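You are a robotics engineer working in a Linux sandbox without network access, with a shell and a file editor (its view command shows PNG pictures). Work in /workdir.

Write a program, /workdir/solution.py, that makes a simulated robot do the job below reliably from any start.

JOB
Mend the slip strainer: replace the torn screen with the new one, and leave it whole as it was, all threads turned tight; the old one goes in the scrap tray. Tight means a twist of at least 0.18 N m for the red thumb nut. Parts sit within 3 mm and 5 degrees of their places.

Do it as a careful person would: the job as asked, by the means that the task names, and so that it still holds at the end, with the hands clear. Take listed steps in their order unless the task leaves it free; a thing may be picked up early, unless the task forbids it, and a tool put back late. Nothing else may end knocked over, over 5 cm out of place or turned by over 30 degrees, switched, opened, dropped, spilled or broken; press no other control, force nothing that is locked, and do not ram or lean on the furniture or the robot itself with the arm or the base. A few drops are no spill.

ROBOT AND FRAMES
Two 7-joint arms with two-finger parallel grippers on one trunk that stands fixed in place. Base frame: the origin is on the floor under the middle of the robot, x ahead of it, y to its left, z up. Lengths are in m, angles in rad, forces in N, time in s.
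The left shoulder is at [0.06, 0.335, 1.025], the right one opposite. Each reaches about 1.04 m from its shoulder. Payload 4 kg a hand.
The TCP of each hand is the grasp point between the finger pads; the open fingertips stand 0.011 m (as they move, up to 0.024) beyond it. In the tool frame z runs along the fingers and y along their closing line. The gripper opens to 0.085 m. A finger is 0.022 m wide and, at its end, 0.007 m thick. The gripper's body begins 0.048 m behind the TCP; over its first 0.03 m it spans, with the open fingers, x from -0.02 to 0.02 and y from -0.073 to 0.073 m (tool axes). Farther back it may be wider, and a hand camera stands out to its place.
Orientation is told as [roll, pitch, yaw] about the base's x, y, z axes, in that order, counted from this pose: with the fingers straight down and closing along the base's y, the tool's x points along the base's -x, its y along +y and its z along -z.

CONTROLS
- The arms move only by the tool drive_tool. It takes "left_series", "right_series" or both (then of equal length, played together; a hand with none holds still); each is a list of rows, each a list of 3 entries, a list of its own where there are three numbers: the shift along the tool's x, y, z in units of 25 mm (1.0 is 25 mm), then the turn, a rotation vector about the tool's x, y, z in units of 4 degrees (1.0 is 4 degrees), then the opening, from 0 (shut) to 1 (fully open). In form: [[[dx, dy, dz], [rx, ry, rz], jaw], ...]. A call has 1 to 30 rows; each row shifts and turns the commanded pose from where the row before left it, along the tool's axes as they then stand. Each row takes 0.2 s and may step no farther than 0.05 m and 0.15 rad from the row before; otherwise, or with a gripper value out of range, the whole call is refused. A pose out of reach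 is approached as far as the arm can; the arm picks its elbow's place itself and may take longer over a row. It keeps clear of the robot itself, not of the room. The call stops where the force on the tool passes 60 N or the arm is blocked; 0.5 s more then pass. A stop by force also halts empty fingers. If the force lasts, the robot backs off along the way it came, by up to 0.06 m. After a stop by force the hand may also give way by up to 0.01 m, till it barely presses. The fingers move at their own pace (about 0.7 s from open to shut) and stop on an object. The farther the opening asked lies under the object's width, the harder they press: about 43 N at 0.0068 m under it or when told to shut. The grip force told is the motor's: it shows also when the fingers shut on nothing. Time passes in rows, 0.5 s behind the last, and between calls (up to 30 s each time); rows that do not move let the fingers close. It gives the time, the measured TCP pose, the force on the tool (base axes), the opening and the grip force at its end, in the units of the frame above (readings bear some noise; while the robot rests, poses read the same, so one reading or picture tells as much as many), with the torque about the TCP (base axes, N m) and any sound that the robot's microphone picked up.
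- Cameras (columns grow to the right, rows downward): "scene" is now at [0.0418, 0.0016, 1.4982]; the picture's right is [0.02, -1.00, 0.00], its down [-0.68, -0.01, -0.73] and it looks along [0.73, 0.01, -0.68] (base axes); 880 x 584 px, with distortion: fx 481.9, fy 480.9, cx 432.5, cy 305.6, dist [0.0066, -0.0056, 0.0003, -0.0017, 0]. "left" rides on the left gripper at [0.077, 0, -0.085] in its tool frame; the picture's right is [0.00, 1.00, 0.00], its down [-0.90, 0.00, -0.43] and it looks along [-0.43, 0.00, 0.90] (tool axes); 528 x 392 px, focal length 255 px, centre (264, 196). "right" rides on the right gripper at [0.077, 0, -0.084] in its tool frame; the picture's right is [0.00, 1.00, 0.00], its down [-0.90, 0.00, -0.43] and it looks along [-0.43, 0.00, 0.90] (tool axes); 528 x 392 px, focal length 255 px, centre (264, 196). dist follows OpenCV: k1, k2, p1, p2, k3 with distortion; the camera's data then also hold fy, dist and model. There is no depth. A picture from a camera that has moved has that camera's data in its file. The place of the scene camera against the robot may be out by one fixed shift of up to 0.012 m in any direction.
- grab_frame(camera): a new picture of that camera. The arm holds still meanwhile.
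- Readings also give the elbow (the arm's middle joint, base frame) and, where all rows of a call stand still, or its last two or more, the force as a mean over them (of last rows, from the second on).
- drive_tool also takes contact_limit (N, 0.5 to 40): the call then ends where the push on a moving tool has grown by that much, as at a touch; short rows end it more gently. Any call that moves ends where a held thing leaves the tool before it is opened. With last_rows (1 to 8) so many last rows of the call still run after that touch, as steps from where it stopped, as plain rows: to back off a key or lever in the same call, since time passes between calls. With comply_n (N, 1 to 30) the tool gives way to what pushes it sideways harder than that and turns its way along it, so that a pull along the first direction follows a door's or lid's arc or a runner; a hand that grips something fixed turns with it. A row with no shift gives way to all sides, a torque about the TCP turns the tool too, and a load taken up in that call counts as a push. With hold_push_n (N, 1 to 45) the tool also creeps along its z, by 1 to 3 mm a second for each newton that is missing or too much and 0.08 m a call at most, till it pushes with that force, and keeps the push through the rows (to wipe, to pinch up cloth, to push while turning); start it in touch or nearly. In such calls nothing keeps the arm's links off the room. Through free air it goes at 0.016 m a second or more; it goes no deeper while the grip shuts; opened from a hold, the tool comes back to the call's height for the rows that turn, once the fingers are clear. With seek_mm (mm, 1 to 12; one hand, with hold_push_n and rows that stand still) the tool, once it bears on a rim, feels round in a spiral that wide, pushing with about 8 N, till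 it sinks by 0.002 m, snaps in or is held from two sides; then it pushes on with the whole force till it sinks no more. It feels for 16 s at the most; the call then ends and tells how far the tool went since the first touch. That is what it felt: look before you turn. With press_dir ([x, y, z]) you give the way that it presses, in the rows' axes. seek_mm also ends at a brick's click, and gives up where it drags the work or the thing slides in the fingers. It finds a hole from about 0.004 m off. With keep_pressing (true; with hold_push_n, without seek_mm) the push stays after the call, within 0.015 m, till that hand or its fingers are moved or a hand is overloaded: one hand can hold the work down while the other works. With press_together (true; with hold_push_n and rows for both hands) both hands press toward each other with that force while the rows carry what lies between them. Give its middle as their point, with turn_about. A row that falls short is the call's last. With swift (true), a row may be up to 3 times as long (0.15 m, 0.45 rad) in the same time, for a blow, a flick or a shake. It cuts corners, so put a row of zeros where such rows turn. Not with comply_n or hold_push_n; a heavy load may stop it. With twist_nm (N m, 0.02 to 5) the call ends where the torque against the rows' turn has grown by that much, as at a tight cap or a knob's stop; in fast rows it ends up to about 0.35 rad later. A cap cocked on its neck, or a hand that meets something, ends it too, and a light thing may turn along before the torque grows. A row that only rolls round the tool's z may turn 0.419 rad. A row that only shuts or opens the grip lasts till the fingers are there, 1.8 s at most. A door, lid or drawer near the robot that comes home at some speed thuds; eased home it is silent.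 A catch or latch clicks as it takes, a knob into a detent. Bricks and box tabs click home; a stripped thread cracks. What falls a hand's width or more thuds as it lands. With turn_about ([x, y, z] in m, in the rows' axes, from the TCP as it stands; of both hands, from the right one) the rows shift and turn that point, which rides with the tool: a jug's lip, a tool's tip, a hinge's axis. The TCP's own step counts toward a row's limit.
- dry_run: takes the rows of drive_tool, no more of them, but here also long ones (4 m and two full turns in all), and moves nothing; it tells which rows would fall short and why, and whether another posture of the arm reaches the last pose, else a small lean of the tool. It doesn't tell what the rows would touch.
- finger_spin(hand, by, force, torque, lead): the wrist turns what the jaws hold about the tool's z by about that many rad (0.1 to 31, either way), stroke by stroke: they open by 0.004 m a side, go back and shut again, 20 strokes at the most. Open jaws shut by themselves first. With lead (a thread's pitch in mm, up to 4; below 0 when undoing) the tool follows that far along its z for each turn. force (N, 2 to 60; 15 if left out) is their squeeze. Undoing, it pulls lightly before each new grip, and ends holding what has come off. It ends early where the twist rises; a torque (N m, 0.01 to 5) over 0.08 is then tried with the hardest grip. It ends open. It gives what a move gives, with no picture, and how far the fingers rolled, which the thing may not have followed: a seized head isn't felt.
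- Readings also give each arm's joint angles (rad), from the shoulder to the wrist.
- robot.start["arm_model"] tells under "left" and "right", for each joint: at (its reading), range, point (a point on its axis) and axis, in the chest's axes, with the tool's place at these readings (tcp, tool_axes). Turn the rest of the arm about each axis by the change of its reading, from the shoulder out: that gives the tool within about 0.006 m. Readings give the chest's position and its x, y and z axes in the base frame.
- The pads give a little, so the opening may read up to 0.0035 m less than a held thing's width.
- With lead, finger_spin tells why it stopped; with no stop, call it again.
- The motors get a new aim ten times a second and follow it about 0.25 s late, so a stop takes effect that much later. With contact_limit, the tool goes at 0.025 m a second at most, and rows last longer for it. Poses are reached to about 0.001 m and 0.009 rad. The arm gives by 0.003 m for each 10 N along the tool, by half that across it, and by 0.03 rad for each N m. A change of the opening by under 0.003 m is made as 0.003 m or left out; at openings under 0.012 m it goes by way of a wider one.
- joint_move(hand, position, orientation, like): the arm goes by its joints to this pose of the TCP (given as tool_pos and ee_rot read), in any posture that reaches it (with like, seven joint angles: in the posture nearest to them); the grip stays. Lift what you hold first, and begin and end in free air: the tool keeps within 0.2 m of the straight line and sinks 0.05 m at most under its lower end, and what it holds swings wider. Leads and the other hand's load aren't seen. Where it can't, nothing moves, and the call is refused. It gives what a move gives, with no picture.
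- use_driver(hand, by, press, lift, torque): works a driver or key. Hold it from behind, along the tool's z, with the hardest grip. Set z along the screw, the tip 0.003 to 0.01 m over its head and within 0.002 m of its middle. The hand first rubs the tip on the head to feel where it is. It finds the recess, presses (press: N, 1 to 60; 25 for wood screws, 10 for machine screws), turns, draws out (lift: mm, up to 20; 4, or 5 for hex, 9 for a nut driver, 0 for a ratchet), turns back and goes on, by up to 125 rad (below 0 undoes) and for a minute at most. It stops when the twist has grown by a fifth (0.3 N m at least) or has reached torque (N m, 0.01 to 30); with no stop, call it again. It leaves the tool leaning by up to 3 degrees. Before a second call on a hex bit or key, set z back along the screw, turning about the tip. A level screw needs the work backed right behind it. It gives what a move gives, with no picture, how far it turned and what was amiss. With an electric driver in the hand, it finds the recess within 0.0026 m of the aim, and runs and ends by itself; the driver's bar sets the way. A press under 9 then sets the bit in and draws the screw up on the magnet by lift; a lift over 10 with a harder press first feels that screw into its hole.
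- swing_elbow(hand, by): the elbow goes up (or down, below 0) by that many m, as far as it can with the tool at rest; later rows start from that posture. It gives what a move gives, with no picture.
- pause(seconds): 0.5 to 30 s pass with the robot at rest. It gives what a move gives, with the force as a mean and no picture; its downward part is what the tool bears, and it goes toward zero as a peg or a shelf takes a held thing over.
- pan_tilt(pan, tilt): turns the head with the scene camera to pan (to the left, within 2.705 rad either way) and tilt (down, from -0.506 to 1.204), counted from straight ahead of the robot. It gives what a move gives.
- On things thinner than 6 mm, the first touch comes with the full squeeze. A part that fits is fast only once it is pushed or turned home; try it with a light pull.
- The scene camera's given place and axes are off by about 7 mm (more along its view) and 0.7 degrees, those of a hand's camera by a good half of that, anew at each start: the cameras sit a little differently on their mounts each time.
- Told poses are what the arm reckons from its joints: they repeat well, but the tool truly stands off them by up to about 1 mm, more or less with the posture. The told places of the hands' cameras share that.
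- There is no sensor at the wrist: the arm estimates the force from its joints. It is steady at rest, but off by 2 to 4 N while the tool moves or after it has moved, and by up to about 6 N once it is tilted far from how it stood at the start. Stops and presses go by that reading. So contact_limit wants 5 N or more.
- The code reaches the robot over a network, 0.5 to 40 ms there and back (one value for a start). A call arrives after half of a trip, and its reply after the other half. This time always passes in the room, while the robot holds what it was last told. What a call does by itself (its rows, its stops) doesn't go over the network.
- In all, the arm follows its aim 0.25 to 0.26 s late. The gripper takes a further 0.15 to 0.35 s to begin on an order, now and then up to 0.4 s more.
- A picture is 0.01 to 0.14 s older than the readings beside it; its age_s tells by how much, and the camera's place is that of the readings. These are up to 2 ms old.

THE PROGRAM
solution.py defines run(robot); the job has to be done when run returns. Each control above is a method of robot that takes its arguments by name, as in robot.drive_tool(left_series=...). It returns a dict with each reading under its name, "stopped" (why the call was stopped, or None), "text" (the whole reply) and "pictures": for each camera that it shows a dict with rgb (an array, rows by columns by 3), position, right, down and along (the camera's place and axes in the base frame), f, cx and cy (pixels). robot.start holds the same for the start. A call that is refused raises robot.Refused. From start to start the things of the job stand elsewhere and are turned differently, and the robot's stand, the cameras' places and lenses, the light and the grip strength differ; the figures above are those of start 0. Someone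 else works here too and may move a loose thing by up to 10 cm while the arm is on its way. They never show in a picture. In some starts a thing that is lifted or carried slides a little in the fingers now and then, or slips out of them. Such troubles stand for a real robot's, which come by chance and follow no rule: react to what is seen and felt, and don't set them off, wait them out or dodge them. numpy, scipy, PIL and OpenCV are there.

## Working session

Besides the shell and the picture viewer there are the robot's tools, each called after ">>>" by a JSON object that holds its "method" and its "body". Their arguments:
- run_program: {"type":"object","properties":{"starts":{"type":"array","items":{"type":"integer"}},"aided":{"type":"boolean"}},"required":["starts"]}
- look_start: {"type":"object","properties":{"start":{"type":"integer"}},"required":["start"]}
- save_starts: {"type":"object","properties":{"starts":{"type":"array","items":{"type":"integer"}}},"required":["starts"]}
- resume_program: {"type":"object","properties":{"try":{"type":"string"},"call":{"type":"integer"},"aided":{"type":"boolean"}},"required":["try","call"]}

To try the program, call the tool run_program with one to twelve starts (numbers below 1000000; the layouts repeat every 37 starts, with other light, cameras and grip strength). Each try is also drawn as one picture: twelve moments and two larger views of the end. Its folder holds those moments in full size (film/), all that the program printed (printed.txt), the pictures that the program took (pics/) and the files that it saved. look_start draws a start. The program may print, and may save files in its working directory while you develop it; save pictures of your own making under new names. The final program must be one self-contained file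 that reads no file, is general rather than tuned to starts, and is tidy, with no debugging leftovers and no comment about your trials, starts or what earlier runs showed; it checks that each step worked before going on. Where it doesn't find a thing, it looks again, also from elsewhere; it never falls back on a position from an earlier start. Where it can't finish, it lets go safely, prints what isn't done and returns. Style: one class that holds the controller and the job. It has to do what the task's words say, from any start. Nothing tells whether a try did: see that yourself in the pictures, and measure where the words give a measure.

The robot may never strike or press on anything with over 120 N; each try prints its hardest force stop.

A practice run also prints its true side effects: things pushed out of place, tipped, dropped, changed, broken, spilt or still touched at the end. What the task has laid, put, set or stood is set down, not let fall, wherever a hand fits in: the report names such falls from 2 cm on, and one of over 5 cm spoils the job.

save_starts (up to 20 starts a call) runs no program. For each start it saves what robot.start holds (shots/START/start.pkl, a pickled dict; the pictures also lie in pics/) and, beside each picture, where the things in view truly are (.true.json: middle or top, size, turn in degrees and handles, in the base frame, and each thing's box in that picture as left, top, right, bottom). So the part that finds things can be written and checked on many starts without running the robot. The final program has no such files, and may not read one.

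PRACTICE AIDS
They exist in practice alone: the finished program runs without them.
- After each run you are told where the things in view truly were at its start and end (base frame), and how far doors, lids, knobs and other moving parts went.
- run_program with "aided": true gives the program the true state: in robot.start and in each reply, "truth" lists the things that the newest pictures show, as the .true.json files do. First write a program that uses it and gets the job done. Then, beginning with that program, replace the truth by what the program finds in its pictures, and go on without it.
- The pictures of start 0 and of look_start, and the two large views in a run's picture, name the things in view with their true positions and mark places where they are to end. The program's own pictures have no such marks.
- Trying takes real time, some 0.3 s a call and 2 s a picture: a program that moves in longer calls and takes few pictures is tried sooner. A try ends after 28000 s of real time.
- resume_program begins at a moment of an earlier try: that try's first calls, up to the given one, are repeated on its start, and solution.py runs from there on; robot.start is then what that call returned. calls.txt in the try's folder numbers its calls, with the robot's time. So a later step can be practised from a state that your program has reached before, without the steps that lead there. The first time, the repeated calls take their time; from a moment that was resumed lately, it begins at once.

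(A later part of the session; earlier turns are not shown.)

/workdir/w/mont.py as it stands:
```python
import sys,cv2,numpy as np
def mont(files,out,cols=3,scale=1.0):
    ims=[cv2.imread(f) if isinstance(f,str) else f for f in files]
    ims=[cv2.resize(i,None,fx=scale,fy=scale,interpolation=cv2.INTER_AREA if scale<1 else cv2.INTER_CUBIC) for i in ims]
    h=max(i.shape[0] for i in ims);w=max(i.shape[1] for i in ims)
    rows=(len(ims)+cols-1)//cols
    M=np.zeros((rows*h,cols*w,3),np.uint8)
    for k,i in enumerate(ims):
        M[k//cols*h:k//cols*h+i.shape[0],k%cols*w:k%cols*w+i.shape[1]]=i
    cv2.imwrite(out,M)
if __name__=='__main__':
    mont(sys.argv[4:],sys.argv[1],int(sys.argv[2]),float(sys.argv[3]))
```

View /workdir/w/a.png

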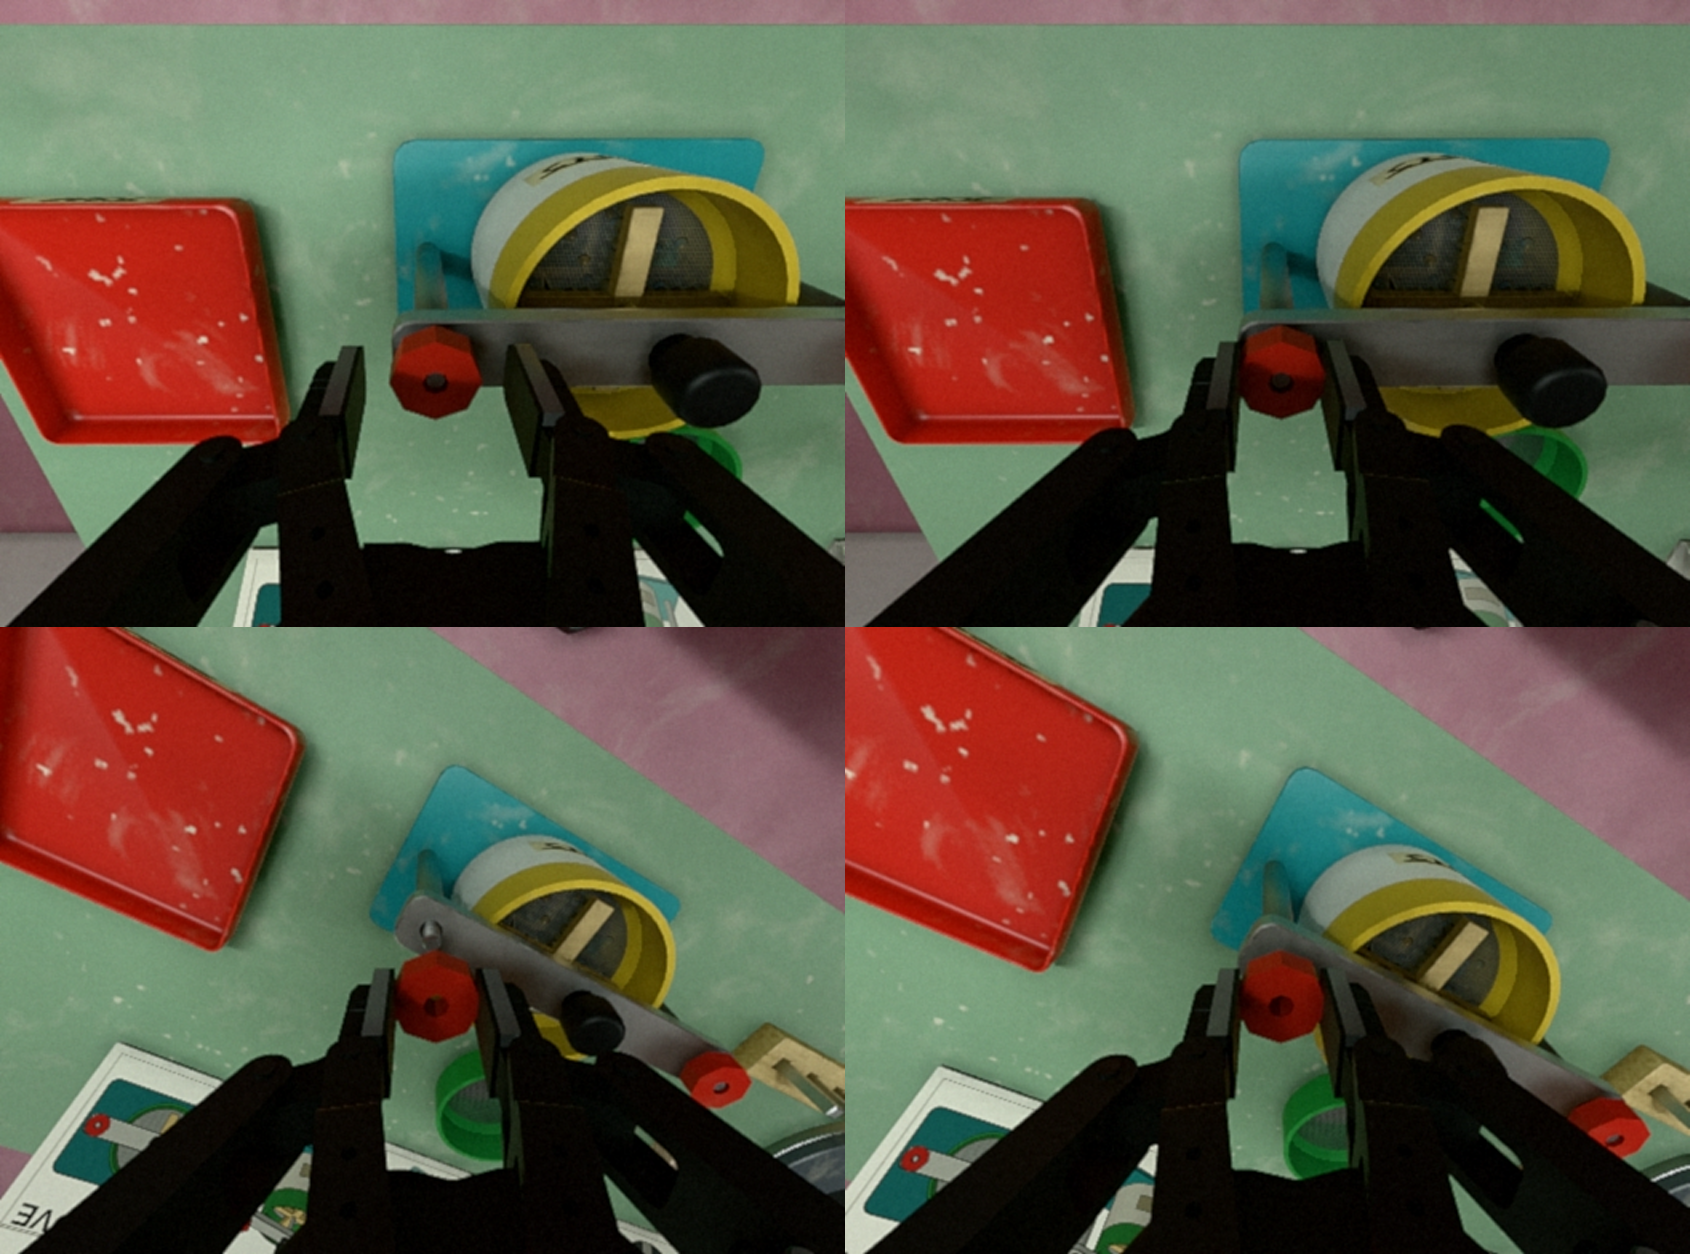

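```bash
cd /workdir; cat > w/base1.py <<'E'
import numpy as np, cv2, pickle, time
from scipy.spatial.transform import Rotation as Rot
R0=np.diag([-1.,1.,-1.])
def ori(yaw=0,pitch=0,roll=0): return Rot.from_euler('xyz',[roll,pitch,yaw]).as_matrix()@R0
def up(z): return np.array([0,0,z])
class B:
    def __init__(s,robot):
        s.r=robot; s.jaw={'left':1.,'right':1.}; s.st=dict(robot.start); s.n=0; s.T={}
    def take(s,rep,h=None,tag=''):
        s.st.update(rep); s.n+=1
        if h:
            print('%3d %s %s'%(s.n,h[0],tag),'t',rep['time_s'],rep[h+'_tool_pos'],rep[h+'_ee_rot'],'F',rep[h+'_ft_force'],'T',rep[h+'_wrist_torque'],'w',rep[h+'_grip_width'],rep[h+'_gripper_force'],'j47',rep[h+'_joint angles'][3],rep[h+'_joint angles'][6])
            extra=[l for l in rep['text'].split('\n') if not l.startswith(('left','right','chest','head','time_s'))]
            if extra: print('       ',extra)
        return rep
    def pose(s,h):
        return np.array(s.st[h+'_tool_pos']),Rot.from_euler('xyz',s.st[h+'_ee_rot']).as_matrix()@R0
    def rows(s,h,p,R,jaw,step=0.04,turn=0.14,n=None):
        p0,Ra=s.pose(h); R=Ra if R is None else R
        rv=Rot.from_matrix(Ra.T@R).as_rotvec(); d=np.array(p)-p0
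        n=n or max(1,int(np.ceil(np.linalg.norm(d)/step)),int(np.ceil(np.linalg.norm(rv)/turn)))
        out=[]
        for i in range(n):
            Ri=Ra@Rot.from_rotvec(rv*i/n).as_matrix()
            out.append([(Ri.T@d/n/0.025).tolist(),(rv/n/np.radians(4)).tolist(),jaw])
        return out
    def Z(s,h,n=1): return [[[0,0,0],[0,0,0],s.jaw[h]]]*n
    def go(s,h,p,R=None,jaw=None,step=0.03,tag='go',**kw):
        if jaw is not None: s.jaw[h]=jaw
        rows=s.rows(h,p,R,s.jaw[h],step)+(s.Z(h,2) if not kw else [])
        for i in range(0,len(rows),30):
            rep=s.take(s.r.drive_tool(**{h+'_series':rows[i:i+30]},**kw),h,tag)
            if rep['stopped']: break
        return rep
    def grip(s,h,w,**kw):
        s.jaw[h]=w/0.085
        return s.take(s.r.drive_tool(**{h+'_series':s.Z(h,5)},**kw),h,'grip')
    def grab(s,c,names=()):
        rep=s.take(s.r.grab_frame(camera=c))
        s.T=rep.get('truth',[])
        print('    pic',c,[(t['name'][:7],t['centre'],t['yaw'],t['tilt']) for t in s.T if t['name'].startswith(tuple(names))])
        return rep['pictures'][c]
    def true(s,name,near=None):
        c=[t for t in s.T if t['name'].startswith(name)]
        if near is not None: c.sort(key=lambda t:np.linalg.norm(np.array(t['centre'][:2])-near[:2]))
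        return np.array(c[0]['centre']),np.radians(c[0]['yaw'])
E
cat w/base1.py > solution.py; cat >> solution.py <<'E'
def run(robot):
    b=B(robot); N=('red','strainer','brush','torn','new')
    b.go('left',[0.35,0.45,1.15],ori(0.3))
    for h,y,yaw,spot in (('right',-0.039,-0.5,[0.48,-0.10]),('left',0.131,0.5,[0.48,0.2])):
        for a in (0,1.57,3.0):
            b.go(h,[0.599,y,0.96],ori(np.sign(yaw)*a),jaw=0.55); b.grab(h)
        b.go(h,[0.599,y,0.92],ori(yaw)); b.grab(h)
        b.go(h,[0.599,y,0.895],ori(yaw),step=0.01)
        for i in range(3):
            rep=b.take(robot.finger_spin(hand=h,by=-31,force=30,torque=0.6,lead=-1.25),h,'spin')
            b.grab(h,N)
            if rep['stopped']: break
        b.jaw[h]=0.2
        b.go(h,b.pose(h)[0]+up(0.03)); b.grab(h,['red'])
        b.go(h,spot+[0.93],ori(yaw)); b.go(h,spot+[0.785],ori(yaw)); b.grab(h,['red'])
        b.go(h,spot+[0.76],ori(yaw),step=0.0015,contact_limit=6); b.grab(h,['red'])
        b.grip(h,0.045); b.go(h,spot+[0.83],ori(yaw)); b.grab(h,['red'])
        b.go(h,spot+[1.0],ori(yaw))
        b.go(h,[0.35,np.sign(yaw)*0.45,1.1],ori(yaw))
    b.grab('scene',N)
    h='left'; R=ori(np.pi/2)
    b.go(h,[0.599,0.046,0.97],R,jaw=0.55); b.grab(h,N)
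    b.go(h,[0.599,0.046,0.92],R); b.grab(h)
    b.go(h,[0.599,0.046,0.879],R,step=0.01); b.grab(h)
    b.grip(h,0.0); b.grab(h,N)
    b.go(h,[0.599,0.046,0.91],R,step=0.005); b.grab(h,N)
    b.go(h,[0.599,0.046,0.965],R,step=0.01); b.grab(h,N)
    b.go(h,[0.49,0.046,0.965],R); b.go(h,[0.49,0.35,0.965],R);b.grab(h,N)
    b.go(h,[0.49,0.35,0.82],R); b.grab(h,N)
    b.go(h,[0.49,0.35,0.795],R,step=0.0015,contact_limit=6); b.grab(h,N)
    b.grip(h,0.05); b.go(h,[0.49,0.35,0.88],R); b.grab(h,N)
    b.go(h,[0.49,0.35,1.0],R); b.grab(h,N); b.go(h,[0.35,0.45,1.1],ori(0.5))
    b.grab('scene',N)
    h='right'; R=ori(0)
    b.go(h,[0.599,0.046,0.98],ori(0),jaw=0.3); b.grab(h,N)
    R=ori(-np.pi/2)
    b.go(h,[0.544,0.046,0.92],R); b.grab(h,N)
    b.go(h,[0.544,0.046,0.853],R,step=0.01); b.grab(h,N)
    b.grip(h,0.0); b.grab(h,N)
    b.go(h,[0.544,0.046,0.875],R,step=0.005); b.grab(h,N)
    b.go(h,[0.544,0.046,0.94],R,step=0.01); b.grab(h,N)
    b.go(h,[0.595,-0.228,0.94],R); b.grab(h,N)
    b.go(h,[0.595,-0.228,0.81],R); b.grab(h,N)
    b.go(h,[0.595,-0.228,0.78],R,step=0.0015,contact_limit=6); b.grab(h,N)
    b.grip(h,0.025); b.go(h,[0.595,-0.228,0.95],R); b.grab(h,N)
    b.go(h,[0.599,0.046,0.98],ori(0)); b.grab(h,N)
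    b.go(h,[0.599,0.046,0.93],ori(0)); b.grab(h,N)
    b.go(h,[0.55,0.046,1.0],ori(0))
    b.go(h,[0.35,-0.45,1.1],ori(-0.5))
    b.grab('scene',N)
E
```

```text
(no output)
```

>>> {"method": "run_program", "body": {"starts": [0], "aided": true}}

```text
start 0: the program ran to its end; ended at 589 s after 119 calls; force stops 1, the hardest at 60 N; side effects: mend nut on the floor; picture: runs/005_start0/film.png
truly, at the start (base frame, m): strainer stand middle [0.599, 0.046, 0.811], turned -90.0 degrees; new screen middle [0.769, 0.131, 0.76], turned 48.0 degrees; brush bridge middle [0.599, 0.046, 0.853], turned -90.0 degrees; red thumb nut middle [0.599, 0.131, 0.876], turned -90.0 degrees; red thumb nut middle [0.599, -0.039, 0.876], turned -90.0 degrees; torn screen middle [0.599, 0.046, 0.827], turned -90.0 degrees; mend scrap top [0.65, -0.228, 0.744], turned -90.0 degrees; square rod middle [0.605, 0.324, 0.781], turned -90.0 degrees; square rod middle [0.605, 0.36, 0.781], turned -90.0 degrees; square rod middle [0.605, 0.396, 0.781], turned -90.0 degrees; rod block middle [0.605, 0.36, 0.752], turned -90.0 degrees; upturned bud vase middle [0.745, 0.36, 0.799], turned -90.0 degrees
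truly, at the end (base frame, m): strainer stand middle [0.599, 0.046, 0.811], turned -90.0 degrees; new screen middle [0.769, 0.131, 0.76], turned 48.0 degrees; brush bridge middle [0.653, -0.227, 0.789], turned -90.0 degrees; red thumb nut middle [-0.068, 0.39, 0.014], turned -128.0 degrees; red thumb nut middle [0.481, -0.1, 0.748], turned -84.0 degrees; torn screen middle [0.653, -0.228, 0.764], turned -91.0 degrees; mend scrap top [0.65, -0.228, 0.744], turned -90.0 degrees; square rod middle [0.605, 0.396, 0.781], turned -90.0 degrees; square rod middle [0.605, 0.36, 0.781], turned -90.0 degrees; square rod middle [0.605, 0.324, 0.781], turned -90.0 degrees; rod block middle [0.605, 0.36, 0.752], turned -90.0 degrees
('new scr', [0.769, 0.131, 0.76], 48.0, 0), ('brush b', [0.651, -0.227, 0.789], -90.0, 0), ('red thu', [-0.068, 0.39, 0.014], -128.0, 90), ('red thu', [0.481, -0.1, 0.748], -84.0, 0), ('torn sc', [0.651, -0.228, 0.764], -91.0, 0)]
110 r grip t 576.1 [0.5952, -0.2278, 0.7962] [0.003, -0.002, -1.564] F [-0.7, 0.9, -0.2] T [0.02, -0.26, 0.23] w 0.0249 0.0 j47 1.464 1.19
        ['stops so far: 1, the hardest at 60 N']
111 r go t 578.2 [0.5959, -0.228, 0.9499] [-0.002, -0.002, -1.572] F [-1.6, 1.5, 1.1] T [0.07, -0.3, 0.11] w 0.0249 0.0 j47 1.265 1.236
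        ['stops so far: 1, the hardest at 60 N']
    pic right [('straine', [0.599, 0.046, 0.811], -90.0, 0), ('new scr', [0.769, 0.131, 0.76], 48.0, 0), ('brush b', [0.653, -0.227, 0.789], -90.0, 0), ('red thu', [-0.068, 0.39, 0.014], -128.0, 90), ('red thu', [0.481, -0.1, 0.748], -84.0, 0), ('torn sc', [0.653, -0.228, 0.764], -91.0, 0)]
113 r go t 581.6 [0.5995, 0.0456, 0.9799] [0.003, 0.002, 0.0] F [-1.3, 0.6, 0.8] T [0.31, -0.3, 0.02] w 0.0249 0.2 j47 0.532 2.382
        ['stops so far: 1, the hardest at 60 N']
    pic right [('straine', [0.599, 0.046, 0.811], -90.0, 0), ('new scr', [0.769, 0.131, 0.76], 48.0, 0), ('brush b', [0.653, -0.227, 0.789], -90.0, 0), ('red thu', [-0.068, 0.39, 0.014], -128.0, 90), ('red thu', [0.481, -0.1, 0.748], -84.0, 0), ('torn sc', [0.653, -0.228, 0.764], -91.0, 0)]
115 r go t 583.0 [0.5992, 0.046, 0.9304] [0.005, 0.002, 0.0] F [-3.1, 1.4, 4.1] T [0.09, -0.51, 0.16] w 0.0249 0.0 j47 0.686 2.344
        ['stops so far: 1, the hardest at 60 N']
    pic right [('straine', [0.599, 0.046, 0.811], -90.0, 0), ('new scr', [0.769, 0.131, 0.76], 48.0, 0), ('brush b', [0.653, -0.227, 0.789], -90.0, 0), ('red thu', [-0.068, 0.39, 0.014], -128.0, 90), ('red thu', [0.481, -0.1, 0.748], -84.0, 0), ('torn sc', [0.653, -0.228, 0.764], -91.0, 0)]
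117 r go t 584.5 [0.5496, 0.0464, 0.9999] [-0.005, -0.005, 0.0] F [-0.7, 2.7, 0.8] T [-0.15, -0.22, 0.04] w 0.0249 0.0 j47 0.775 2.276
        ['stops so far: 1, the hardest at 60 N']
118 r go t 589.2 [0.3488, -0.449, 1.1002] [-0.002, 0.0, -0.501] F [-0.5, 2.1, 0.8] T [-0.23, -0.26, 0.18] w 0.0249 0.1 j47 1.676 3.032
        ['stops so far: 1, the hardest at 60 N']
    pic scene [('straine', [0.599, 0.046, 0.811], -90.0, 0), ('new scr', [0.769, 0.131, 0.76], 48.0, 0), ('brush b', [0.653, -0.227, 0.789], -90.0, 0), ('red thu', [-0.068, 0.39, 0.014], -128.0, 90), ('red thu', [0.481, -0.1, 0.748], -84.0, 0), ('torn sc', [0.653, -0.228, 0.764], -91.0, 0)]
```

```bash
cd /workdir; d=$(ls -d runs/* | tail -1); echo $d; grep -v ' go t' $d/printed.txt | cut -c1-400 | sed 's/strain[^)]*), //'
```

```text
runs/005_start0
    pic right []
    pic right []
    pic right []
    pic right []
 11 r spin t 93.2 [0.5989, -0.0392, 0.898] [-0.007, -0.005, 0.541] F [-2.4, 1.7, -0.5] T [-0.05, -0.53, 0.17] w 0.0445 0.0 j47 1.038 2.852
        ['fingers rolled: -13.614', 'strokes: 5']
    pic right [('('new scr', [0.769, 0.131, 0.76], 48.0, 0), ('brush b', [0.599, 0.046, 0.853], -90.0, 0), ('red thu', [0.599, 0.131, 0.876], -90.0, 0), ('red thu', [0.599, -0.039, 0.879], -29.0, 0), ('torn sc', [0.599, 0.046, 0.827], -90.0, 0)]
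 13 r spin t 165.9 [0.5985, -0.0396, 0.9015] [0.014, -0.007, 0.539] F [-1.0, 0.6, 0.7] T [0.21, -0.28, 0.12] w 0.0445 0.1 j47 1.035 2.859
        ['fingers rolled: -12.566', 'strokes: 5']
    pic right [('('new scr', [0.769, 0.131, 0.76], 48.0, 0), ('brush b', [0.599, 0.046, 0.853], -90.0, 0), ('red thu', [0.599, 0.131, 0.876], -90.0, 0), ('red thu', [0.599, -0.039, 0.881], -28.0, 0), ('torn sc', [0.599, 0.046, 0.827], -90.0, 0)]
 15 r spin t 234.9 [0.5983, -0.0392, 0.9097] [0.009, 0.004, 0.537] F [-2.7, 1.6, 0.6] T [-0.26, -0.6, -0.01] w 0.0291 42.7 j47 1.004 2.866
        ['fingers rolled: -12.566', 'strokes: 5', 'stopped: it has come off its thread and is still held']
    pic right [('('new scr', [0.769, 0.131, 0.76], 48.0, 0), ('brush b', [0.599, 0.046, 0.853], -90.0, 0), ('red thu', [0.599, 0.131, 0.876], -90.0, 0), ('red thu', [0.599, -0.039, 0.889], -24.0, 1), ('torn sc', [0.599, 0.046, 0.827], -90.0, 0)]
    pic right [('red thu', [0.599, 0.131, 0.876], -90.0, 0), ('red thu', [0.599, -0.039, 0.92], -24.0, 1)]
    pic right [('red thu', [0.599, 0.131, 0.876], -90.0, 0), ('red thu', [0.481, -0.1, 0.765], -84.0, 1)]
        ["stopped in row 15 (right hand): the force on the tool changed by as much as was asked; the commanded pose now lies on the row's line, as far along as the tool got"]
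    pic right [('red thu', [0.599, 0.131, 0.876], -90.0, 0), ('red thu', [0.481, -0.1, 0.748], -84.0, 1)]
 24 r grip t 246.5 [0.4804, -0.0991, 0.7686] [0.0, -0.004, -0.504] F [-3.2, 2.9, 0.1] T [-0.25, -0.8, 0.26] w 0.0451 0.0 j47 1.724 1.707
    pic right [('red thu', [0.599, 0.131, 0.876], -90.0, 0), ('red thu', [0.481, -0.1, 0.748], -84.0, 0)]
    pic left []
    pic left []
    pic left []
    pic left []
 38 l spin t 334.5 [0.5983, 0.1308, 0.8981] [-0.019, 0.009, -0.375] F [-0.9, 0.0, -0.3] T [0.18, -0.11, 0.05] w 0.0445 0.1 j47 1.239 -2.805
        ['fingers rolled: -14.835', 'strokes: 5']
    pic left [('('new scr', [0.769, 0.131, 0.76], 48.0, 0), ('brush b', [0.599, 0.046, 0.853], -90.0, 0), ('red thu', [0.599, 0.131, 0.879], 39.0, 0), ('red thu', [0.481, -0.1, 0.748], -84.0, 0), ('torn sc', [0.599, 0.046, 0.827], -90.0, 0)]
 40 l spin t 409.1 [0.5979, 0.1309, 0.8996] [-0.012, 0.009, -0.193] F [-2.3, 0.9, 0.0] T [-0.21, -0.28, 0.21] w 0.0445 0.0 j47 1.244 -2.951
        ['fingers rolled: -12.741', 'strokes: 5']
    pic left [('('new scr', [0.769, 0.131, 0.76], 48.0, 0), ('brush b', [0.599, 0.046, 0.853], -90.0, 0), ('red thu', [0.599, 0.131, 0.881], 41.0, 0), ('red thu', [0.481, -0.1, 0.748], -84.0, 0), ('torn sc', [0.599, 0.046, 0.827], -90.0, 0)]
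 42 l spin t 480.2 [0.5987, 0.1305, 0.9067] [-0.009, 0.015, -0.192] F [-2.0, 1.5, -0.3] T [-0.37, -0.25, 0.02] w 0.0277 42.3 j47 1.22 -2.958
        ['fingers rolled: -12.566', 'strokes: 5', 'stopped: it has come off its thread and is still held']
    pic left [('('new scr', [0.769, 0.131, 0.76], 48.0, 0), ('brush b', [0.599, 0.046, 0.853], -90.0, 0), ('red thu', [0.598, 0.131, 0.889], 34.0, 2), ('red thu', [0.481, -0.1, 0.748], -84.0, 0), ('torn sc', [0.599, 0.046, 0.827], -90.0, 0)]
    pic left [('red thu', [0.599, 0.131, 0.92], 34.0, 2), ('red thu', [0.481, -0.1, 0.748], -84.0, 0)]
    pic left [('red thu', [0.481, 0.199, 0.771], 74.0, 1), ('red thu', [0.481, -0.1, 0.748], -84.0, 0)]
        ["stopped in row 16 (left hand): the force on the tool changed by as much as was asked; the commanded pose now lies on the row's line, as far along as the tool got"]
    pic left [('red thu', [0.48, 0.2, 0.749], 74.0, 0), ('red thu', [0.481, -0.1, 0.748], -84.0, 0)]
 51 l grip t 491.3 [0.4792, 0.1999, 0.7636] [0.002, -0.002, 0.499] F [-1.1, -0.4, 1.2] T [0.02, -0.07, 0.08] w 0.0456 0.0 j47 1.909 -2.885
        ['heard: thud']
    pic left [('red thu', [-0.068, 0.39, 0.014], -128.0, 90), ('red thu', [0.481, -0.1, 0.748], -84.0, 0)]
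    pic scene [('('new scr', [0.769, 0.131, 0.76], 48.0, 0), ('brush b', [0.599, 0.046, 0.853], -90.0, 0), ('red thu', [0.481, -0.1, 0.748], -84.0, 0), ('torn sc', [0.599, 0.046, 0.827], -90.0, 0)]
    pic left [('('new scr', [0.769, 0.131, 0.76], 48.0, 0), ('brush b', [0.599, 0.046, 0.853], -90.0, 0), ('red thu', [-0.068, 0.39, 0.014], -128.0, 90), ('red thu', [0.481, -0.1, 0.748], -84.0, 0), ('torn sc', [0.599, 0.046, 0.827], -90.0, 0)]
    pic left []
    pic left []
 64 l grip t 504.6 [0.453, 0.2784, 1.0398] [-0.003, -0.005, 0.95] F [-1.6, 0.3, 1.1] T [0.04, -0.32, 0.15] w 0.0 34.4 j47 1.653 -3.068
    pic left [('('new scr', [0.769, 0.131, 0.76], 48.0, 0), ('brush b', [0.599, 0.046, 0.853], -90.0, 0), ('red thu', [-0.068, 0.39, 0.014], -128.0, 90), ('red thu', [0.481, -0.1, 0.748], -84.0, 0), ('torn sc', [0.599, 0.046, 0.827], -90.0, 0)]
    pic left [('('new scr', [0.769, 0.131, 0.76], 48.0, 0), ('brush b', [0.599, 0.046, 0.853], -90.0, 0), ('red thu', [-0.068, 0.39, 0.014], -128.0, 90), ('red thu', [0.481, -0.1, 0.748], -84.0, 0), ('torn sc', [0.599, 0.046, 0.827], -90.0, 0)]
    pic left [('('new scr', [0.769, 0.131, 0.76], 48.0, 0), ('brush b', [0.599, 0.046, 0.853], -90.0, 0), ('red thu', [-0.068, 0.39, 0.014], -128.0, 90), ('red thu', [0.481, -0.1, 0.748], -84.0, 0), ('torn sc', [0.599, 0.046, 0.827], -90.0, 0)]
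    pic left [('('new scr', [0.769, 0.131, 0.76], 48.0, 0), ('brush b', [0.599, 0.046, 0.853], -90.0, 0), ('red thu', [-0.068, 0.39, 0.014], -128.0, 90), ('red thu', [0.481, -0.1, 0.748], -84.0, 0), ('torn sc', [0.599, 0.046, 0.827], -90.0, 0)]
    pic left [('('new scr', [0.769, 0.131, 0.76], 48.0, 0), ('brush b', [0.599, 0.046, 0.853], -90.0, 0), ('red thu', [-0.068, 0.39, 0.014], -128.0, 90), ('red thu', [0.481, -0.1, 0.748], -84.0, 0), ('torn sc', [0.599, 0.046, 0.827], -90.0, 0)]
    pic left [('('new scr', [0.769, 0.131, 0.76], 48.0, 0), ('brush b', [0.599, 0.046, 0.853], -90.0, 0), ('red thu', [-0.068, 0.39, 0.014], -128.0, 90), ('red thu', [0.481, -0.1, 0.748], -84.0, 0), ('torn sc', [0.599, 0.046, 0.827], -90.0, 0)]
 85 l grip t 545.6 [0.4585, 0.3562, 0.8447] [-0.061, 0.017, 1.328] F [-0.8, 0.1, 1.4] T [-0.17, -0.1, 0.15] w 0.0501 0.0 j47 2.037 -3.063
    pic left [('('new scr', [0.769, 0.131, 0.76], 48.0, 0), ('brush b', [0.599, 0.046, 0.853], -90.0, 0), ('red thu', [-0.068, 0.39, 0.014], -128.0, 90), ('red thu', [0.481, -0.1, 0.748], -84.0, 0), ('torn sc', [0.599, 0.046, 0.827], -90.0, 0)]
    pic left [('('new scr', [0.769, 0.131, 0.76], 48.0, 0), ('brush b', [0.599, 0.046, 0.853], -90.0, 0), ('red thu', [-0.068, 0.39, 0.014], -128.0, 90), ('red thu', [0.481, -0.1, 0.748], -84.0, 0), ('torn sc', [0.599, 0.046, 0.827], -90.0, 0)]
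    pic scene [('('new scr', [0.769, 0.131, 0.76], 48.0, 0), ('brush b', [0.599, 0.046, 0.853], -90.0, 0), ('red thu', [-0.068, 0.39, 0.014], -128.0, 90), ('red thu', [0.481, -0.1, 0.748], -84.0, 0), ('torn sc', [0.599, 0.046, 0.827], -90.0, 0)]
    pic right [('('new scr', [0.769, 0.131, 0.76], 48.0, 0), ('brush b', [0.599, 0.046, 0.853], -90.0, 0), ('red thu', [-0.068, 0.39, 0.014], -128.0, 90), ('red thu', [0.481, -0.1, 0.748], -84.0, 0), ('torn sc', [0.599, 0.046, 0.827], -90.0, 0)]
    pic right [('('new scr', [0.769, 0.131, 0.76], 48.0, 0), ('brush b', [0.599, 0.046, 0.853], -90.0, 0), ('red thu', [-0.068, 0.39, 0.014], -128.0, 90), ('red thu', [0.481, -0.1, 0.748], -84.0, 0), ('torn sc', [0.599, 0.046, 0.827], -90.0, 0)]
    pic right [('('new scr', [0.769, 0.131, 0.76], 48.0, 0), ('brush b', [0.6, 0.046, 0.853], -90.0, 0), ('red thu', [-0.068, 0.39, 0.014], -128.0, 90), ('red thu', [0.481, -0.1, 0.748], -84.0, 0), ('torn sc', [0.599, 0.046, 0.827], -90.0, 0)]
 98 r grip t 561.6 [0.5432, 0.0454, 0.8538] [0.015, -0.003, -1.574] F [-1.7, 1.9, 2.2] T [-0.04, -0.29, 0.1] w 0.0081 0.2 j47 1.117 0.757
        ['stops so far: 1, the hardest at 60 N', 'stopped in row 1 (right hand): the force on the tool passed its limit at 60 N (the readings are from after the stop); the commanded pose is now the measured one']
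    pic right [('('new scr', [0.769, 0.131, 0.76], 48.0, 0), ('brush b', [0.6, 0.046, 0.853], -90.0, 0), ('red thu', [-0.068, 0.39, 0.014], -128.0, 90), ('red thu', [0.481, -0.1, 0.748], -84.0, 0), ('torn sc', [0.599, 0.045, 0.827], -91.0, 0)]
        ['stops so far: 1, the hardest at 60 N']
    pic right [('('new scr', [0.769, 0.131, 0.76], 48.0, 0), ('brush b', [0.599, 0.046, 0.867], -90.0, 1), ('red thu', [-0.068, 0.39, 0.014], -128.0, 90), ('red thu', [0.481, -0.1, 0.748], -84.0, 0), ('torn sc', [0.599, 0.045, 0.841], -91.0, 1)]
        ['stops so far: 1, the hardest at 60 N']
    pic right [('('new scr', [0.769, 0.131, 0.76], 48.0, 0), ('brush b', [0.6, 0.046, 0.933], -89.0, 2), ('red thu', [-0.068, 0.39, 0.014], -128.0, 90), ('red thu', [0.481, -0.1, 0.748], -84.0, 0), ('torn sc', [0.6, 0.046, 0.908], -91.0, 2)]
        ['stops so far: 1, the hardest at 60 N']
    pic right [('('new scr', [0.769, 0.131, 0.76], 48.0, 0), ('brush b', [0.65, -0.228, 0.931], -90.0, 1), ('red thu', [-0.068, 0.39, 0.014], -128.0, 90), ('red thu', [0.481, -0.1, 0.748], -84.0, 0), ('torn sc', [0.65, -0.229, 0.906], -91.0, 1)]
        ['stops so far: 1, the hardest at 60 N']
    pic right [('('new scr', [0.769, 0.131, 0.76], 48.0, 0), ('brush b', [0.651, -0.227, 0.802], -90.0, 1), ('red thu', [-0.068, 0.39, 0.014], -128.0, 90), ('red thu', [0.481, -0.1, 0.748], -84.0, 0), ('torn sc', [0.651, -0.228, 0.777], -91.0, 1)]
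        ['stops so far: 1, the hardest at 60 N', "stopped in row 13 (right hand): the force on the tool changed by as much as was asked; the commanded pose now lies on the row's line, as far along as the tool got"]
    pic right [('('new scr', [0.769, 0.131, 0.76], 48.0, 0), ('brush b', [0.651, -0.227, 0.789], -90.0, 0), ('red thu', [-0.068, 0.39, 0.014], -128.0, 90), ('red thu', [0.481, -0.1, 0.748], -84.0, 0), ('torn sc', [0.651, -0.228, 0.764], -91.0, 0)]
110 r grip t 576.1 [0.5952, -0.2278, 0.7962] [0.003, -0.002, -1.564] F [-0.7, 0.9, -0.2] T [0.02, -0.26, 0.23] w 0.0249 0.0 j47 1.464 1.19
        ['stops so far: 1, the hardest at 60 N']
        ['stops so far: 1, the hardest at 60 N']
    pic right [('('new scr', [0.769, 0.131, 0.76], 48.0, 0), ('brush b', [0.653, -0.227, 0.789], -90.0, 0), ('red thu', [-0.068, 0.39, 0.014], -128.0, 90), ('red thu', [0.481, -0.1, 0.748], -84.0, 0), ('torn sc', [0.653, -0.228, 0.764], -91.0, 0)]
        ['stops so far: 1, the hardest at 60 N']
    pic right [('('new scr', [0.769, 0.131, 0.76], 48.0, 0), ('brush b', [0.653, -0.227, 0.789], -90.0, 0), ('red thu', [-0.068, 0.39, 0.014], -128.0, 90), ('red thu', [0.481, -0.1, 0.748], -84.0, 0), ('torn sc', [0.653, -0.228, 0.764], -91.0, 0)]
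        ['stops so far: 1, the hardest at 60 N']
    pic right [('('new scr', [0.769, 0.131, 0.76], 48.0, 0), ('brush b', [0.653, -0.227, 0.789], -90.0, 0), ('red thu', [-0.068, 0.39, 0.014], -128.0, 90), ('red thu', [0.481, -0.1, 0.748], -84.0, 0), ('torn sc', [0.653, -0.228, 0.764], -91.0, 0)]
        ['stops so far: 1, the hardest at 60 N']
        ['stops so far: 1, the hardest at 60 N']
    pic scene [('('new scr', [0.769, 0.131, 0.76], 48.0, 0), ('brush b', [0.653, -0.227, 0.789], -90.0, 0), ('red thu', [-0.068, 0.39, 0.014], -128.0, 90), ('red thu', [0.481, -0.1, 0.748], -84.0, 0), ('torn sc', [0.653, -0.228, 0.764], -91.0, 0)]
```

```bash
cd /workdir; d=runs/005_start0; grep -E '^ *(1[5-9]|2[0-5]|4[2-9]|5[0-3]|9[4-9]|10[0-9]) ' $d/printed.txt | cut -c1-200; ls $d/pics/*.png | xargs -n1 basename | tr '\n' ' '
```

```text
 15 r spin t 234.9 [0.5983, -0.0392, 0.9097] [0.009, 0.004, 0.537] F [-2.7, 1.6, 0.6] T [-0.26, -0.6, -0.01] w 0.0291 42.7 j47 1.004 2.866
 17 r go t 236.2 [0.5984, -0.0397, 0.94] [0.009, 0.004, 0.537] F [-4.0, 2.1, -0.5] T [-0.2, -0.62, -0.06] w 0.0291 42.5 j47 0.948 2.885
 19 r go t 238.8 [0.4799, -0.1004, 0.9296] [-0.002, 0.0, -0.496] F [-1.4, 2.0, 1.2] T [0.0, -0.18, 0.06] w 0.0291 42.6 j47 1.557 1.855
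 20 r go t 240.7 [0.4799, -0.0997, 0.7853] [0.0, -0.004, -0.504] F [-1.8, 1.7, 1.9] T [0.06, -0.51, 0.08] w 0.0291 43.2 j47 1.717 1.723
 22 r go t 244.3 [0.4804, -0.0991, 0.7686] [0.0, -0.004, -0.504] F [-3.3, 2.7, 0.5] T [-0.25, -0.79, 0.25] w 0.0291 42.6 j47 1.724 1.707
 24 r grip t 246.5 [0.4804, -0.0991, 0.7686] [0.0, -0.004, -0.504] F [-3.2, 2.9, 0.1] T [-0.25, -0.8, 0.26] w 0.0451 0.0 j47 1.724 1.707
 25 r go t 248.0 [0.4801, -0.1005, 0.8295] [0.003, 0.008, -0.495] F [-2.9, 1.8, -1.3] T [-0.06, -0.64, -0.21] w 0.0451 0.1 j47 1.682 1.775
 42 l spin t 480.2 [0.5987, 0.1305, 0.9067] [-0.009, 0.015, -0.192] F [-2.0, 1.5, -0.3] T [-0.37, -0.25, 0.02] w 0.0277 42.3 j47 1.22 -2.958
 44 l go t 481.6 [0.5989, 0.1304, 0.937] [-0.009, 0.015, -0.192] F [-0.4, -0.1, -0.3] T [0.11, -0.05, 0.02] w 0.0277 43.0 j47 1.168 -2.978
 46 l go t 483.6 [0.4801, 0.2002, 0.9298] [0.006, 0.0, 0.499] F [0.1, 1.1, 0.2] T [-0.38, -0.06, 0.06] w 0.0277 42.8 j47 1.735 -3.061
 47 l go t 485.5 [0.4805, 0.1987, 0.7849] [-0.005, 0.002, 0.499] F [0.1, 1.4, 0.0] T [-0.25, 0.04, 0.17] w 0.0277 42.9 j47 1.897 -2.906
 49 l go t 489.4 [0.4792, 0.1999, 0.7636] [0.002, -0.002, 0.499] F [-1.4, -0.4, 1.7] T [0.04, -0.07, 0.09] w 0.0277 42.8 j47 1.909 -2.885
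 51 l grip t 491.3 [0.4792, 0.1999, 0.7636] [0.002, -0.002, 0.499] F [-1.1, -0.4, 1.2] T [0.02, -0.07, 0.08] w 0.0456 0.0 j47 1.909 -2.885
 52 l go t 492.9 [0.4799, 0.2004, 0.8302] [0.002, -0.002, 0.499] F [0.0, 0.4, 0.6] T [-0.1, 0.0, 0.01] w 0.0456 0.0 j47 1.866 -2.96
 94 r go t 558.2 [0.544, 0.0452, 0.9195] [-0.002, -0.002, -1.569] F [-3.0, 0.3, 3.1] T [0.22, -0.6, 0.1] w 0.026 0.2 j47 0.995 0.791
 96 r go t 560.6 [0.5469, 0.047, 0.8683] [0.047, 0.008, -1.578] F [-8.6, -3.3, 22.6] T [0.06, -1.38, 0.06] w 0.0255 0.0 j47 1.131 0.747
 98 r grip t 561.6 [0.5432, 0.0454, 0.8538] [0.015, -0.003, -1.574] F [-1.7, 1.9, 2.2] T [-0.04, -0.29, 0.1] w 0.0081 0.2 j47 1.117 0.757
100 r go t 563.6 [0.5431, 0.0456, 0.8744] [0.005, -0.004, -1.574] F [-4.3, -0.6, -2.4] T [0.38, -0.67, 0.11] w 0.0039 38.7 j47 1.077 0.768
102 r go t 566.0 [0.5446, 0.0458, 0.9412] [0.0, 0.0, -1.566] F [-2.4, 0.6, -2.9] T [0.18, -0.36, -0.03] w 0.0039 38.6 j47 0.955 0.799
104 r go t 568.9 [0.5939, -0.2282, 0.9391] [0.0, 0.002, -1.573] F [-1.1, 0.1, -1.3] T [0.23, -0.12, 0.16] w 0.0039 38.5 j47 1.297 1.237
106 r go t 570.9 [0.5954, -0.2275, 0.8099] [0.0, 0.002, -1.573] F [-1.5, 1.5, 0.1] T [0.01, -0.16, 0.14] w 0.0039 38.7 j47 1.449 1.194
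108 r go t 574.1 [0.5952, -0.2279, 0.7962] [0.005, -0.002, -1.573] F [-0.7, 1.0, 1.0] T [0.02, -0.22, 0.32] w 0.0039 39.1 j47 1.464 1.183
000_left.png 000_right.png 000_scene.png 004_right.png 006_right.png 009_right.png 011_right.png 016_right.png 019_right.png 022_right.png 024_right.png 027_right.png 029_right.png 033_right.png 037_left.png 039_left.png 042_left.png 044_left.png 048_left.png 051_left.png 054_left.png 056_left.png 059_left.png 061_left.png 064_left.png 067_scene.png 069_left.png 071_left.png 074_left.png 076_left.png 080_left.png 083_left.png 086_left.png 088_left.png 096_left.png 099_left.png 101_left.png 103_scene.png 105_right.png 107_right.png 109_right.png 111_right.png 113_right.png 115_right.png 117_right.png 119_right.png 121_right.png 124_right.png 127_right.png 129_right.png 132_scene.png 
```

```bash
cd /workdir; P=runs/005_start0/pics; python3 w/mont.py w/a.png 3 1 $P/{024_right,029_right,033_right,056_left,059_left,061_left,107_right,109_right,111_right,115_right,127_right,129_right}.png
```

```text
(no output)
```

View /workdir/w/a.png

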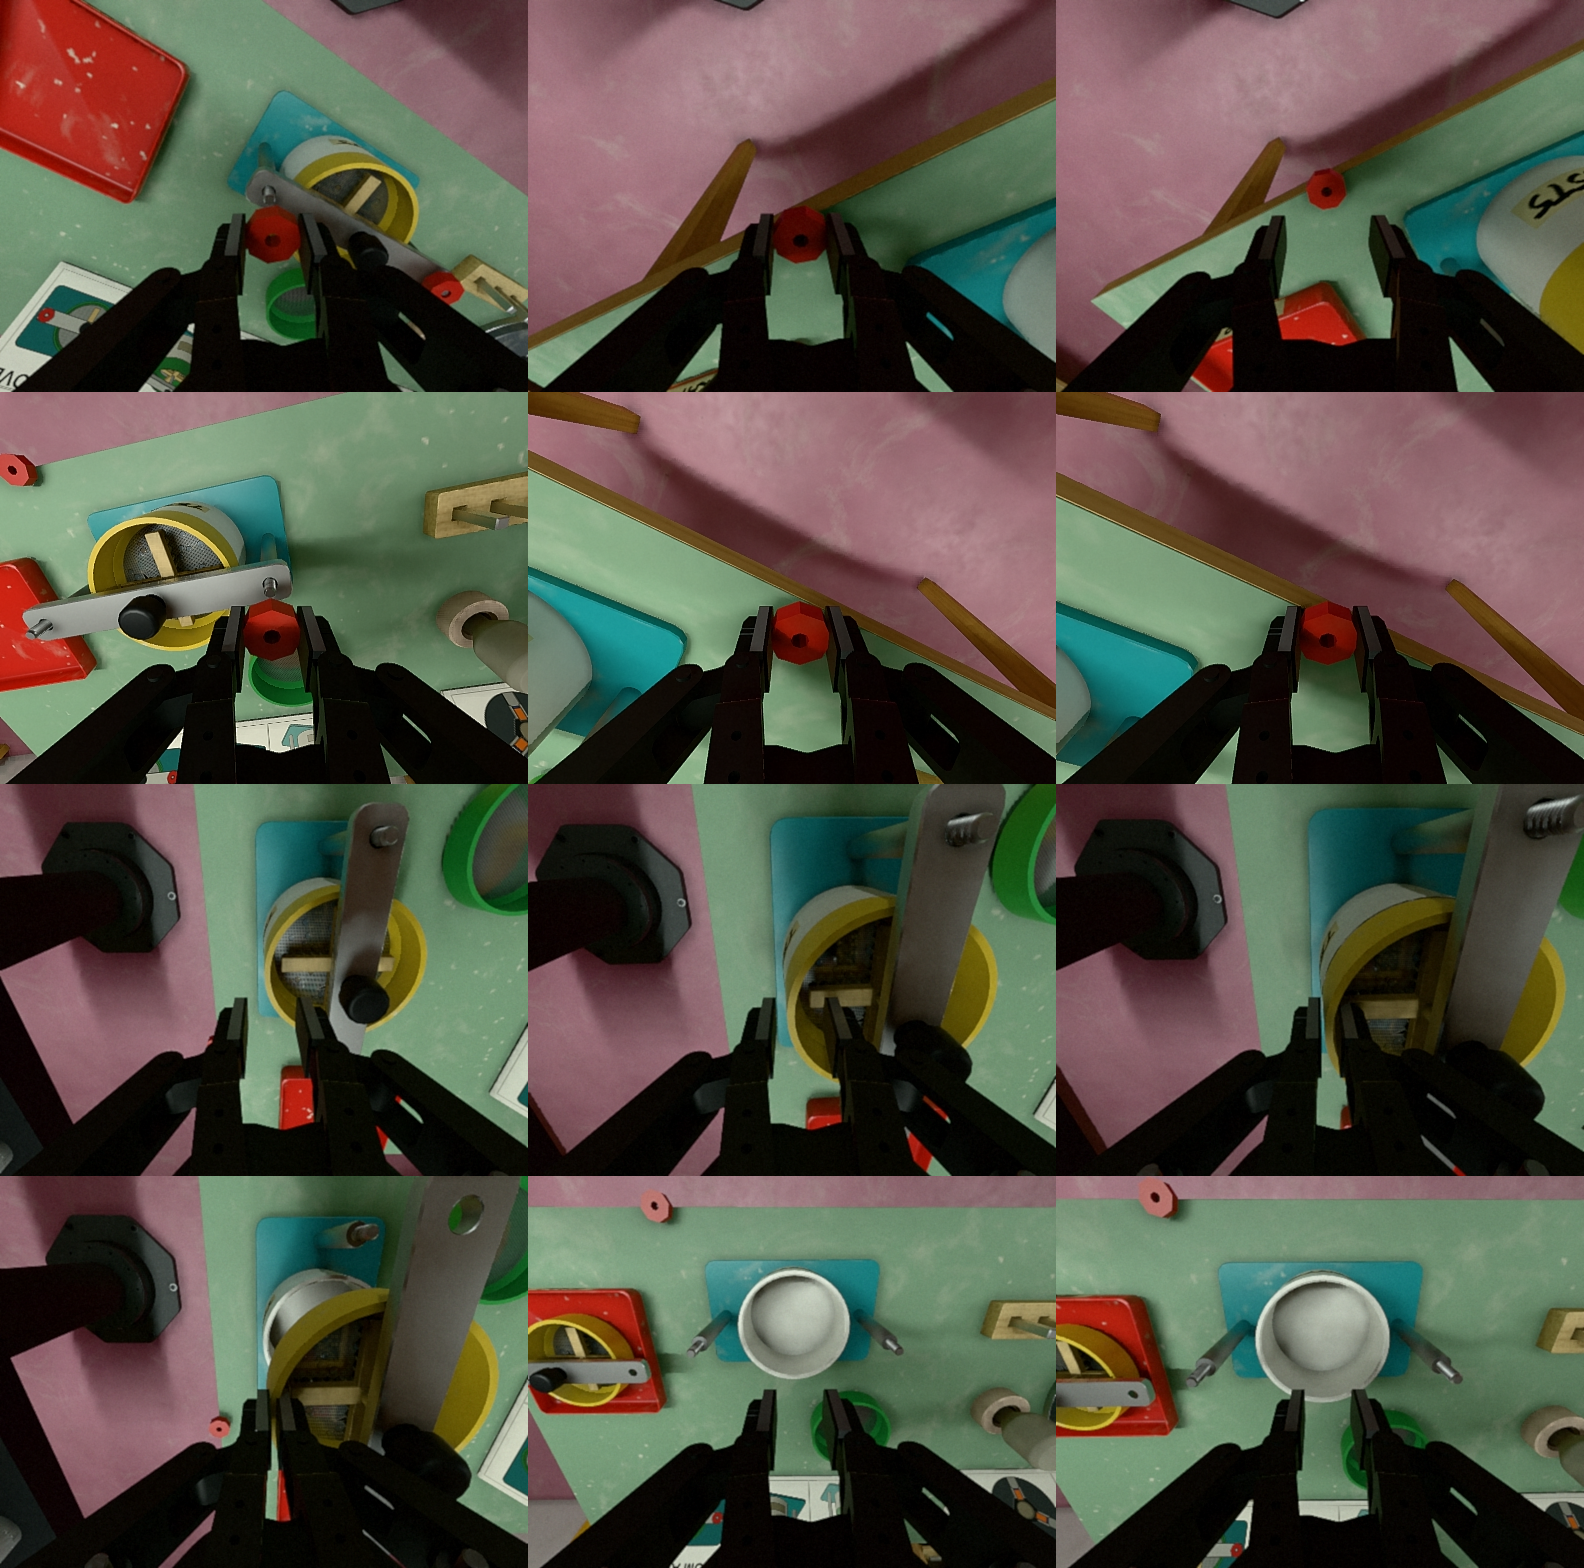

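```bash
cd /workdir; cat > w/base2.py <<'E'
import numpy as np, cv2, pickle, time
from scipy.spatial.transform import Rotation as Rot
R0=np.diag([-1.,1.,-1.])
SIDE={'left':1,'right':-1}
def ori(a): return Rot.from_euler('xyz',a).as_matrix()@R0
def up(z): return np.array([0,0,z])
def wrap(a): return (a+np.pi)%(2*np.pi)-np.pi
class B:
    def __init__(s,robot):
        s.r=robot; s.jaw={'left':1.,'right':1.}; s.st=dict(robot.start); s.n=0; s.T={}; s.log=[]
    def take(s,rep,h=None,tag=''):
        s.st.update(rep); s.n+=1
        if h:
            print('%3d %s %s'%(s.n,h[0],tag),'t',rep['time_s'],rep[h+'_tool_pos'],rep[h+'_ee_rot'],'F',rep[h+'_ft_force'],'Tz',rep[h+'_wrist_torque'][2],'w',rep[h+'_grip_width'],rep[h+'_gripper_force'],'j47',rep[h+'_joint angles'][3],rep[h+'_joint angles'][6])
            extra=[l[:150] for l in rep['text'].split('\n') if not l.startswith(('left','right','chest','head','time_s','stops so'))]
            if extra: print('       ',extra)
        return rep
    def az(s,h,p): return np.arctan2(p[1]-0.335*SIDE[h],p[0]-0.06)
    def pose(s,h):
        p=np.array(s.st[h+'_tool_pos']); a=np.array(s.st[h+'_ee_rot'],float)
        g=s.az(h,p)+SIDE[h]*(np.pi-0.3-s.st[h+'_joint angles'][6])
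        a[2]=g+wrap(a[2]-g)
        return p,a
    def reach(s,h,p,a):
        return np.linalg.norm(np.array(p)-0.3095*ori(a)[:,2]-[0.06,0.335*SIDE[h],1.025])
    def rows(s,h,p,a,jaw,step=0.03,turn=0.14):
        p0,a0=s.pose(h); a=a0 if a is None else np.array(a,float); d=np.array(p)-p0
        n=max(1,int(np.ceil(np.linalg.norm(d)/step)),int(np.ceil(np.linalg.norm(a-a0)/turn)))
        Rs=[ori(a0+(a-a0)*i/n) for i in range(n+1)]
        return [[(A.T@d/n/0.025).tolist(),(Rot.from_matrix(A.T@Bm).as_rotvec()/np.radians(4)).tolist(),jaw] for A,Bm in zip(Rs,Rs[1:])]
    def Z(s,h,n=1): return [[[0,0,0],[0,0,0],s.jaw[h]]]*n
    def go(s,h,p,a=None,jaw=None,step=0.03,tag='go',**kw):
        if jaw is not None: s.jaw[h]=jaw
        rows=s.rows(h,p,a,s.jaw[h],step)+(s.Z(h,2) if not kw else [])
        for i in range(0,len(rows),30):
            rep=s.take(s.r.drive_tool(**{h+'_series':rows[i:i+30]},**kw),h,tag)
            if rep['stopped']: break
        return rep
    def grip(s,h,w,**kw):
        s.jaw[h]=w/0.085
        return s.take(s.r.drive_tool(**{h+'_series':s.Z(h,5)},**kw),h,'grip')
    def grab(s,c,names=(),tag=''):
        rep=s.take(s.r.grab_frame(camera=c))
        s.T=rep.get('truth',[])
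        if names: print('    pic',c,[(t['name'][:5],t['centre'],t['yaw'],t['tilt']) for t in s.T if t['name'].startswith(tuple(names))])
        pic=dict(rep['pictures'][c]); pic['rgb']=cv2.imencode('.png',pic['rgb'])[1]
        s.log.append(dict(cam=c,tag=tag,pic=pic,truth=s.T,state={k:v for k,v in rep.items() if k not in('pictures','truth','text')}))
        return rep['pictures'][c]
    def dump(s): pickle.dump(s.log,open('log.pkl','wb'))
    def true(s,name,near=None):
        c=[t for t in s.T if t['name'].startswith(name)]
        if near is not None: c.sort(key=lambda t:np.linalg.norm(np.array(t['centre'][:2])-near[:2]))
        return np.array(c[0].get('centre',c[0].get('top'))),np.radians(c[0]['yaw'])
    def park(s,h): s.go(h,[0.33,0.47*SIDE[h],1.1],[0,0,1.2*SIDE[h]])
    def pull(s,h,p,a,lim=0.715):
        p=np.array(p,float)
        while s.reach(h,p,a)>lim:
            z=s.az(h,p); p[:2]-=0.005*np.array([np.cos(z),np.sin(z)])
        return p
E
cat w/base2.py > solution.py; cat >> solution.py <<'E'
def run(robot):
    b=B(robot)
    b.park('left'); b.park('right')
    b.take(robot.pan_tilt(pan=0.08,tilt=0.82)); b.grab('scene',tag='scene')
    c,_=b.true('strainer'); ns,_=b.true('new'); tray,_=b.true('mend scrap')
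    for h in ('right','left'):
        sd=SIDE[h]; z=b.az(h,c)
        for d,hz,t in ((0.4,0.96,-0.25),(np.pi/2+0.3,0.95,0),(np.pi,0.99,0.35),(np.pi*1.5,0.95,0)):
            a=[0,t,z+sd*d]
            b.go(h,b.pull(h,[c[0],c[1],hz],a),a,jaw=1.); b.grab(h,tag='cal')
        tgt=ns if h=='left' else tray
        z=b.az(h,tgt); a=[0,0.45,z+sd*np.pi]
        b.go(h,b.pull(h,[tgt[0],tgt[1],0.93],a),a); b.grab(h,tag='tgt')
        p,a=b.pose(h); b.go(h,b.pull(h,p+up(0.07),a,0.68),a)
        if h=='right': b.park(h)
    b.dump()
E
```

```text
(no output)
```

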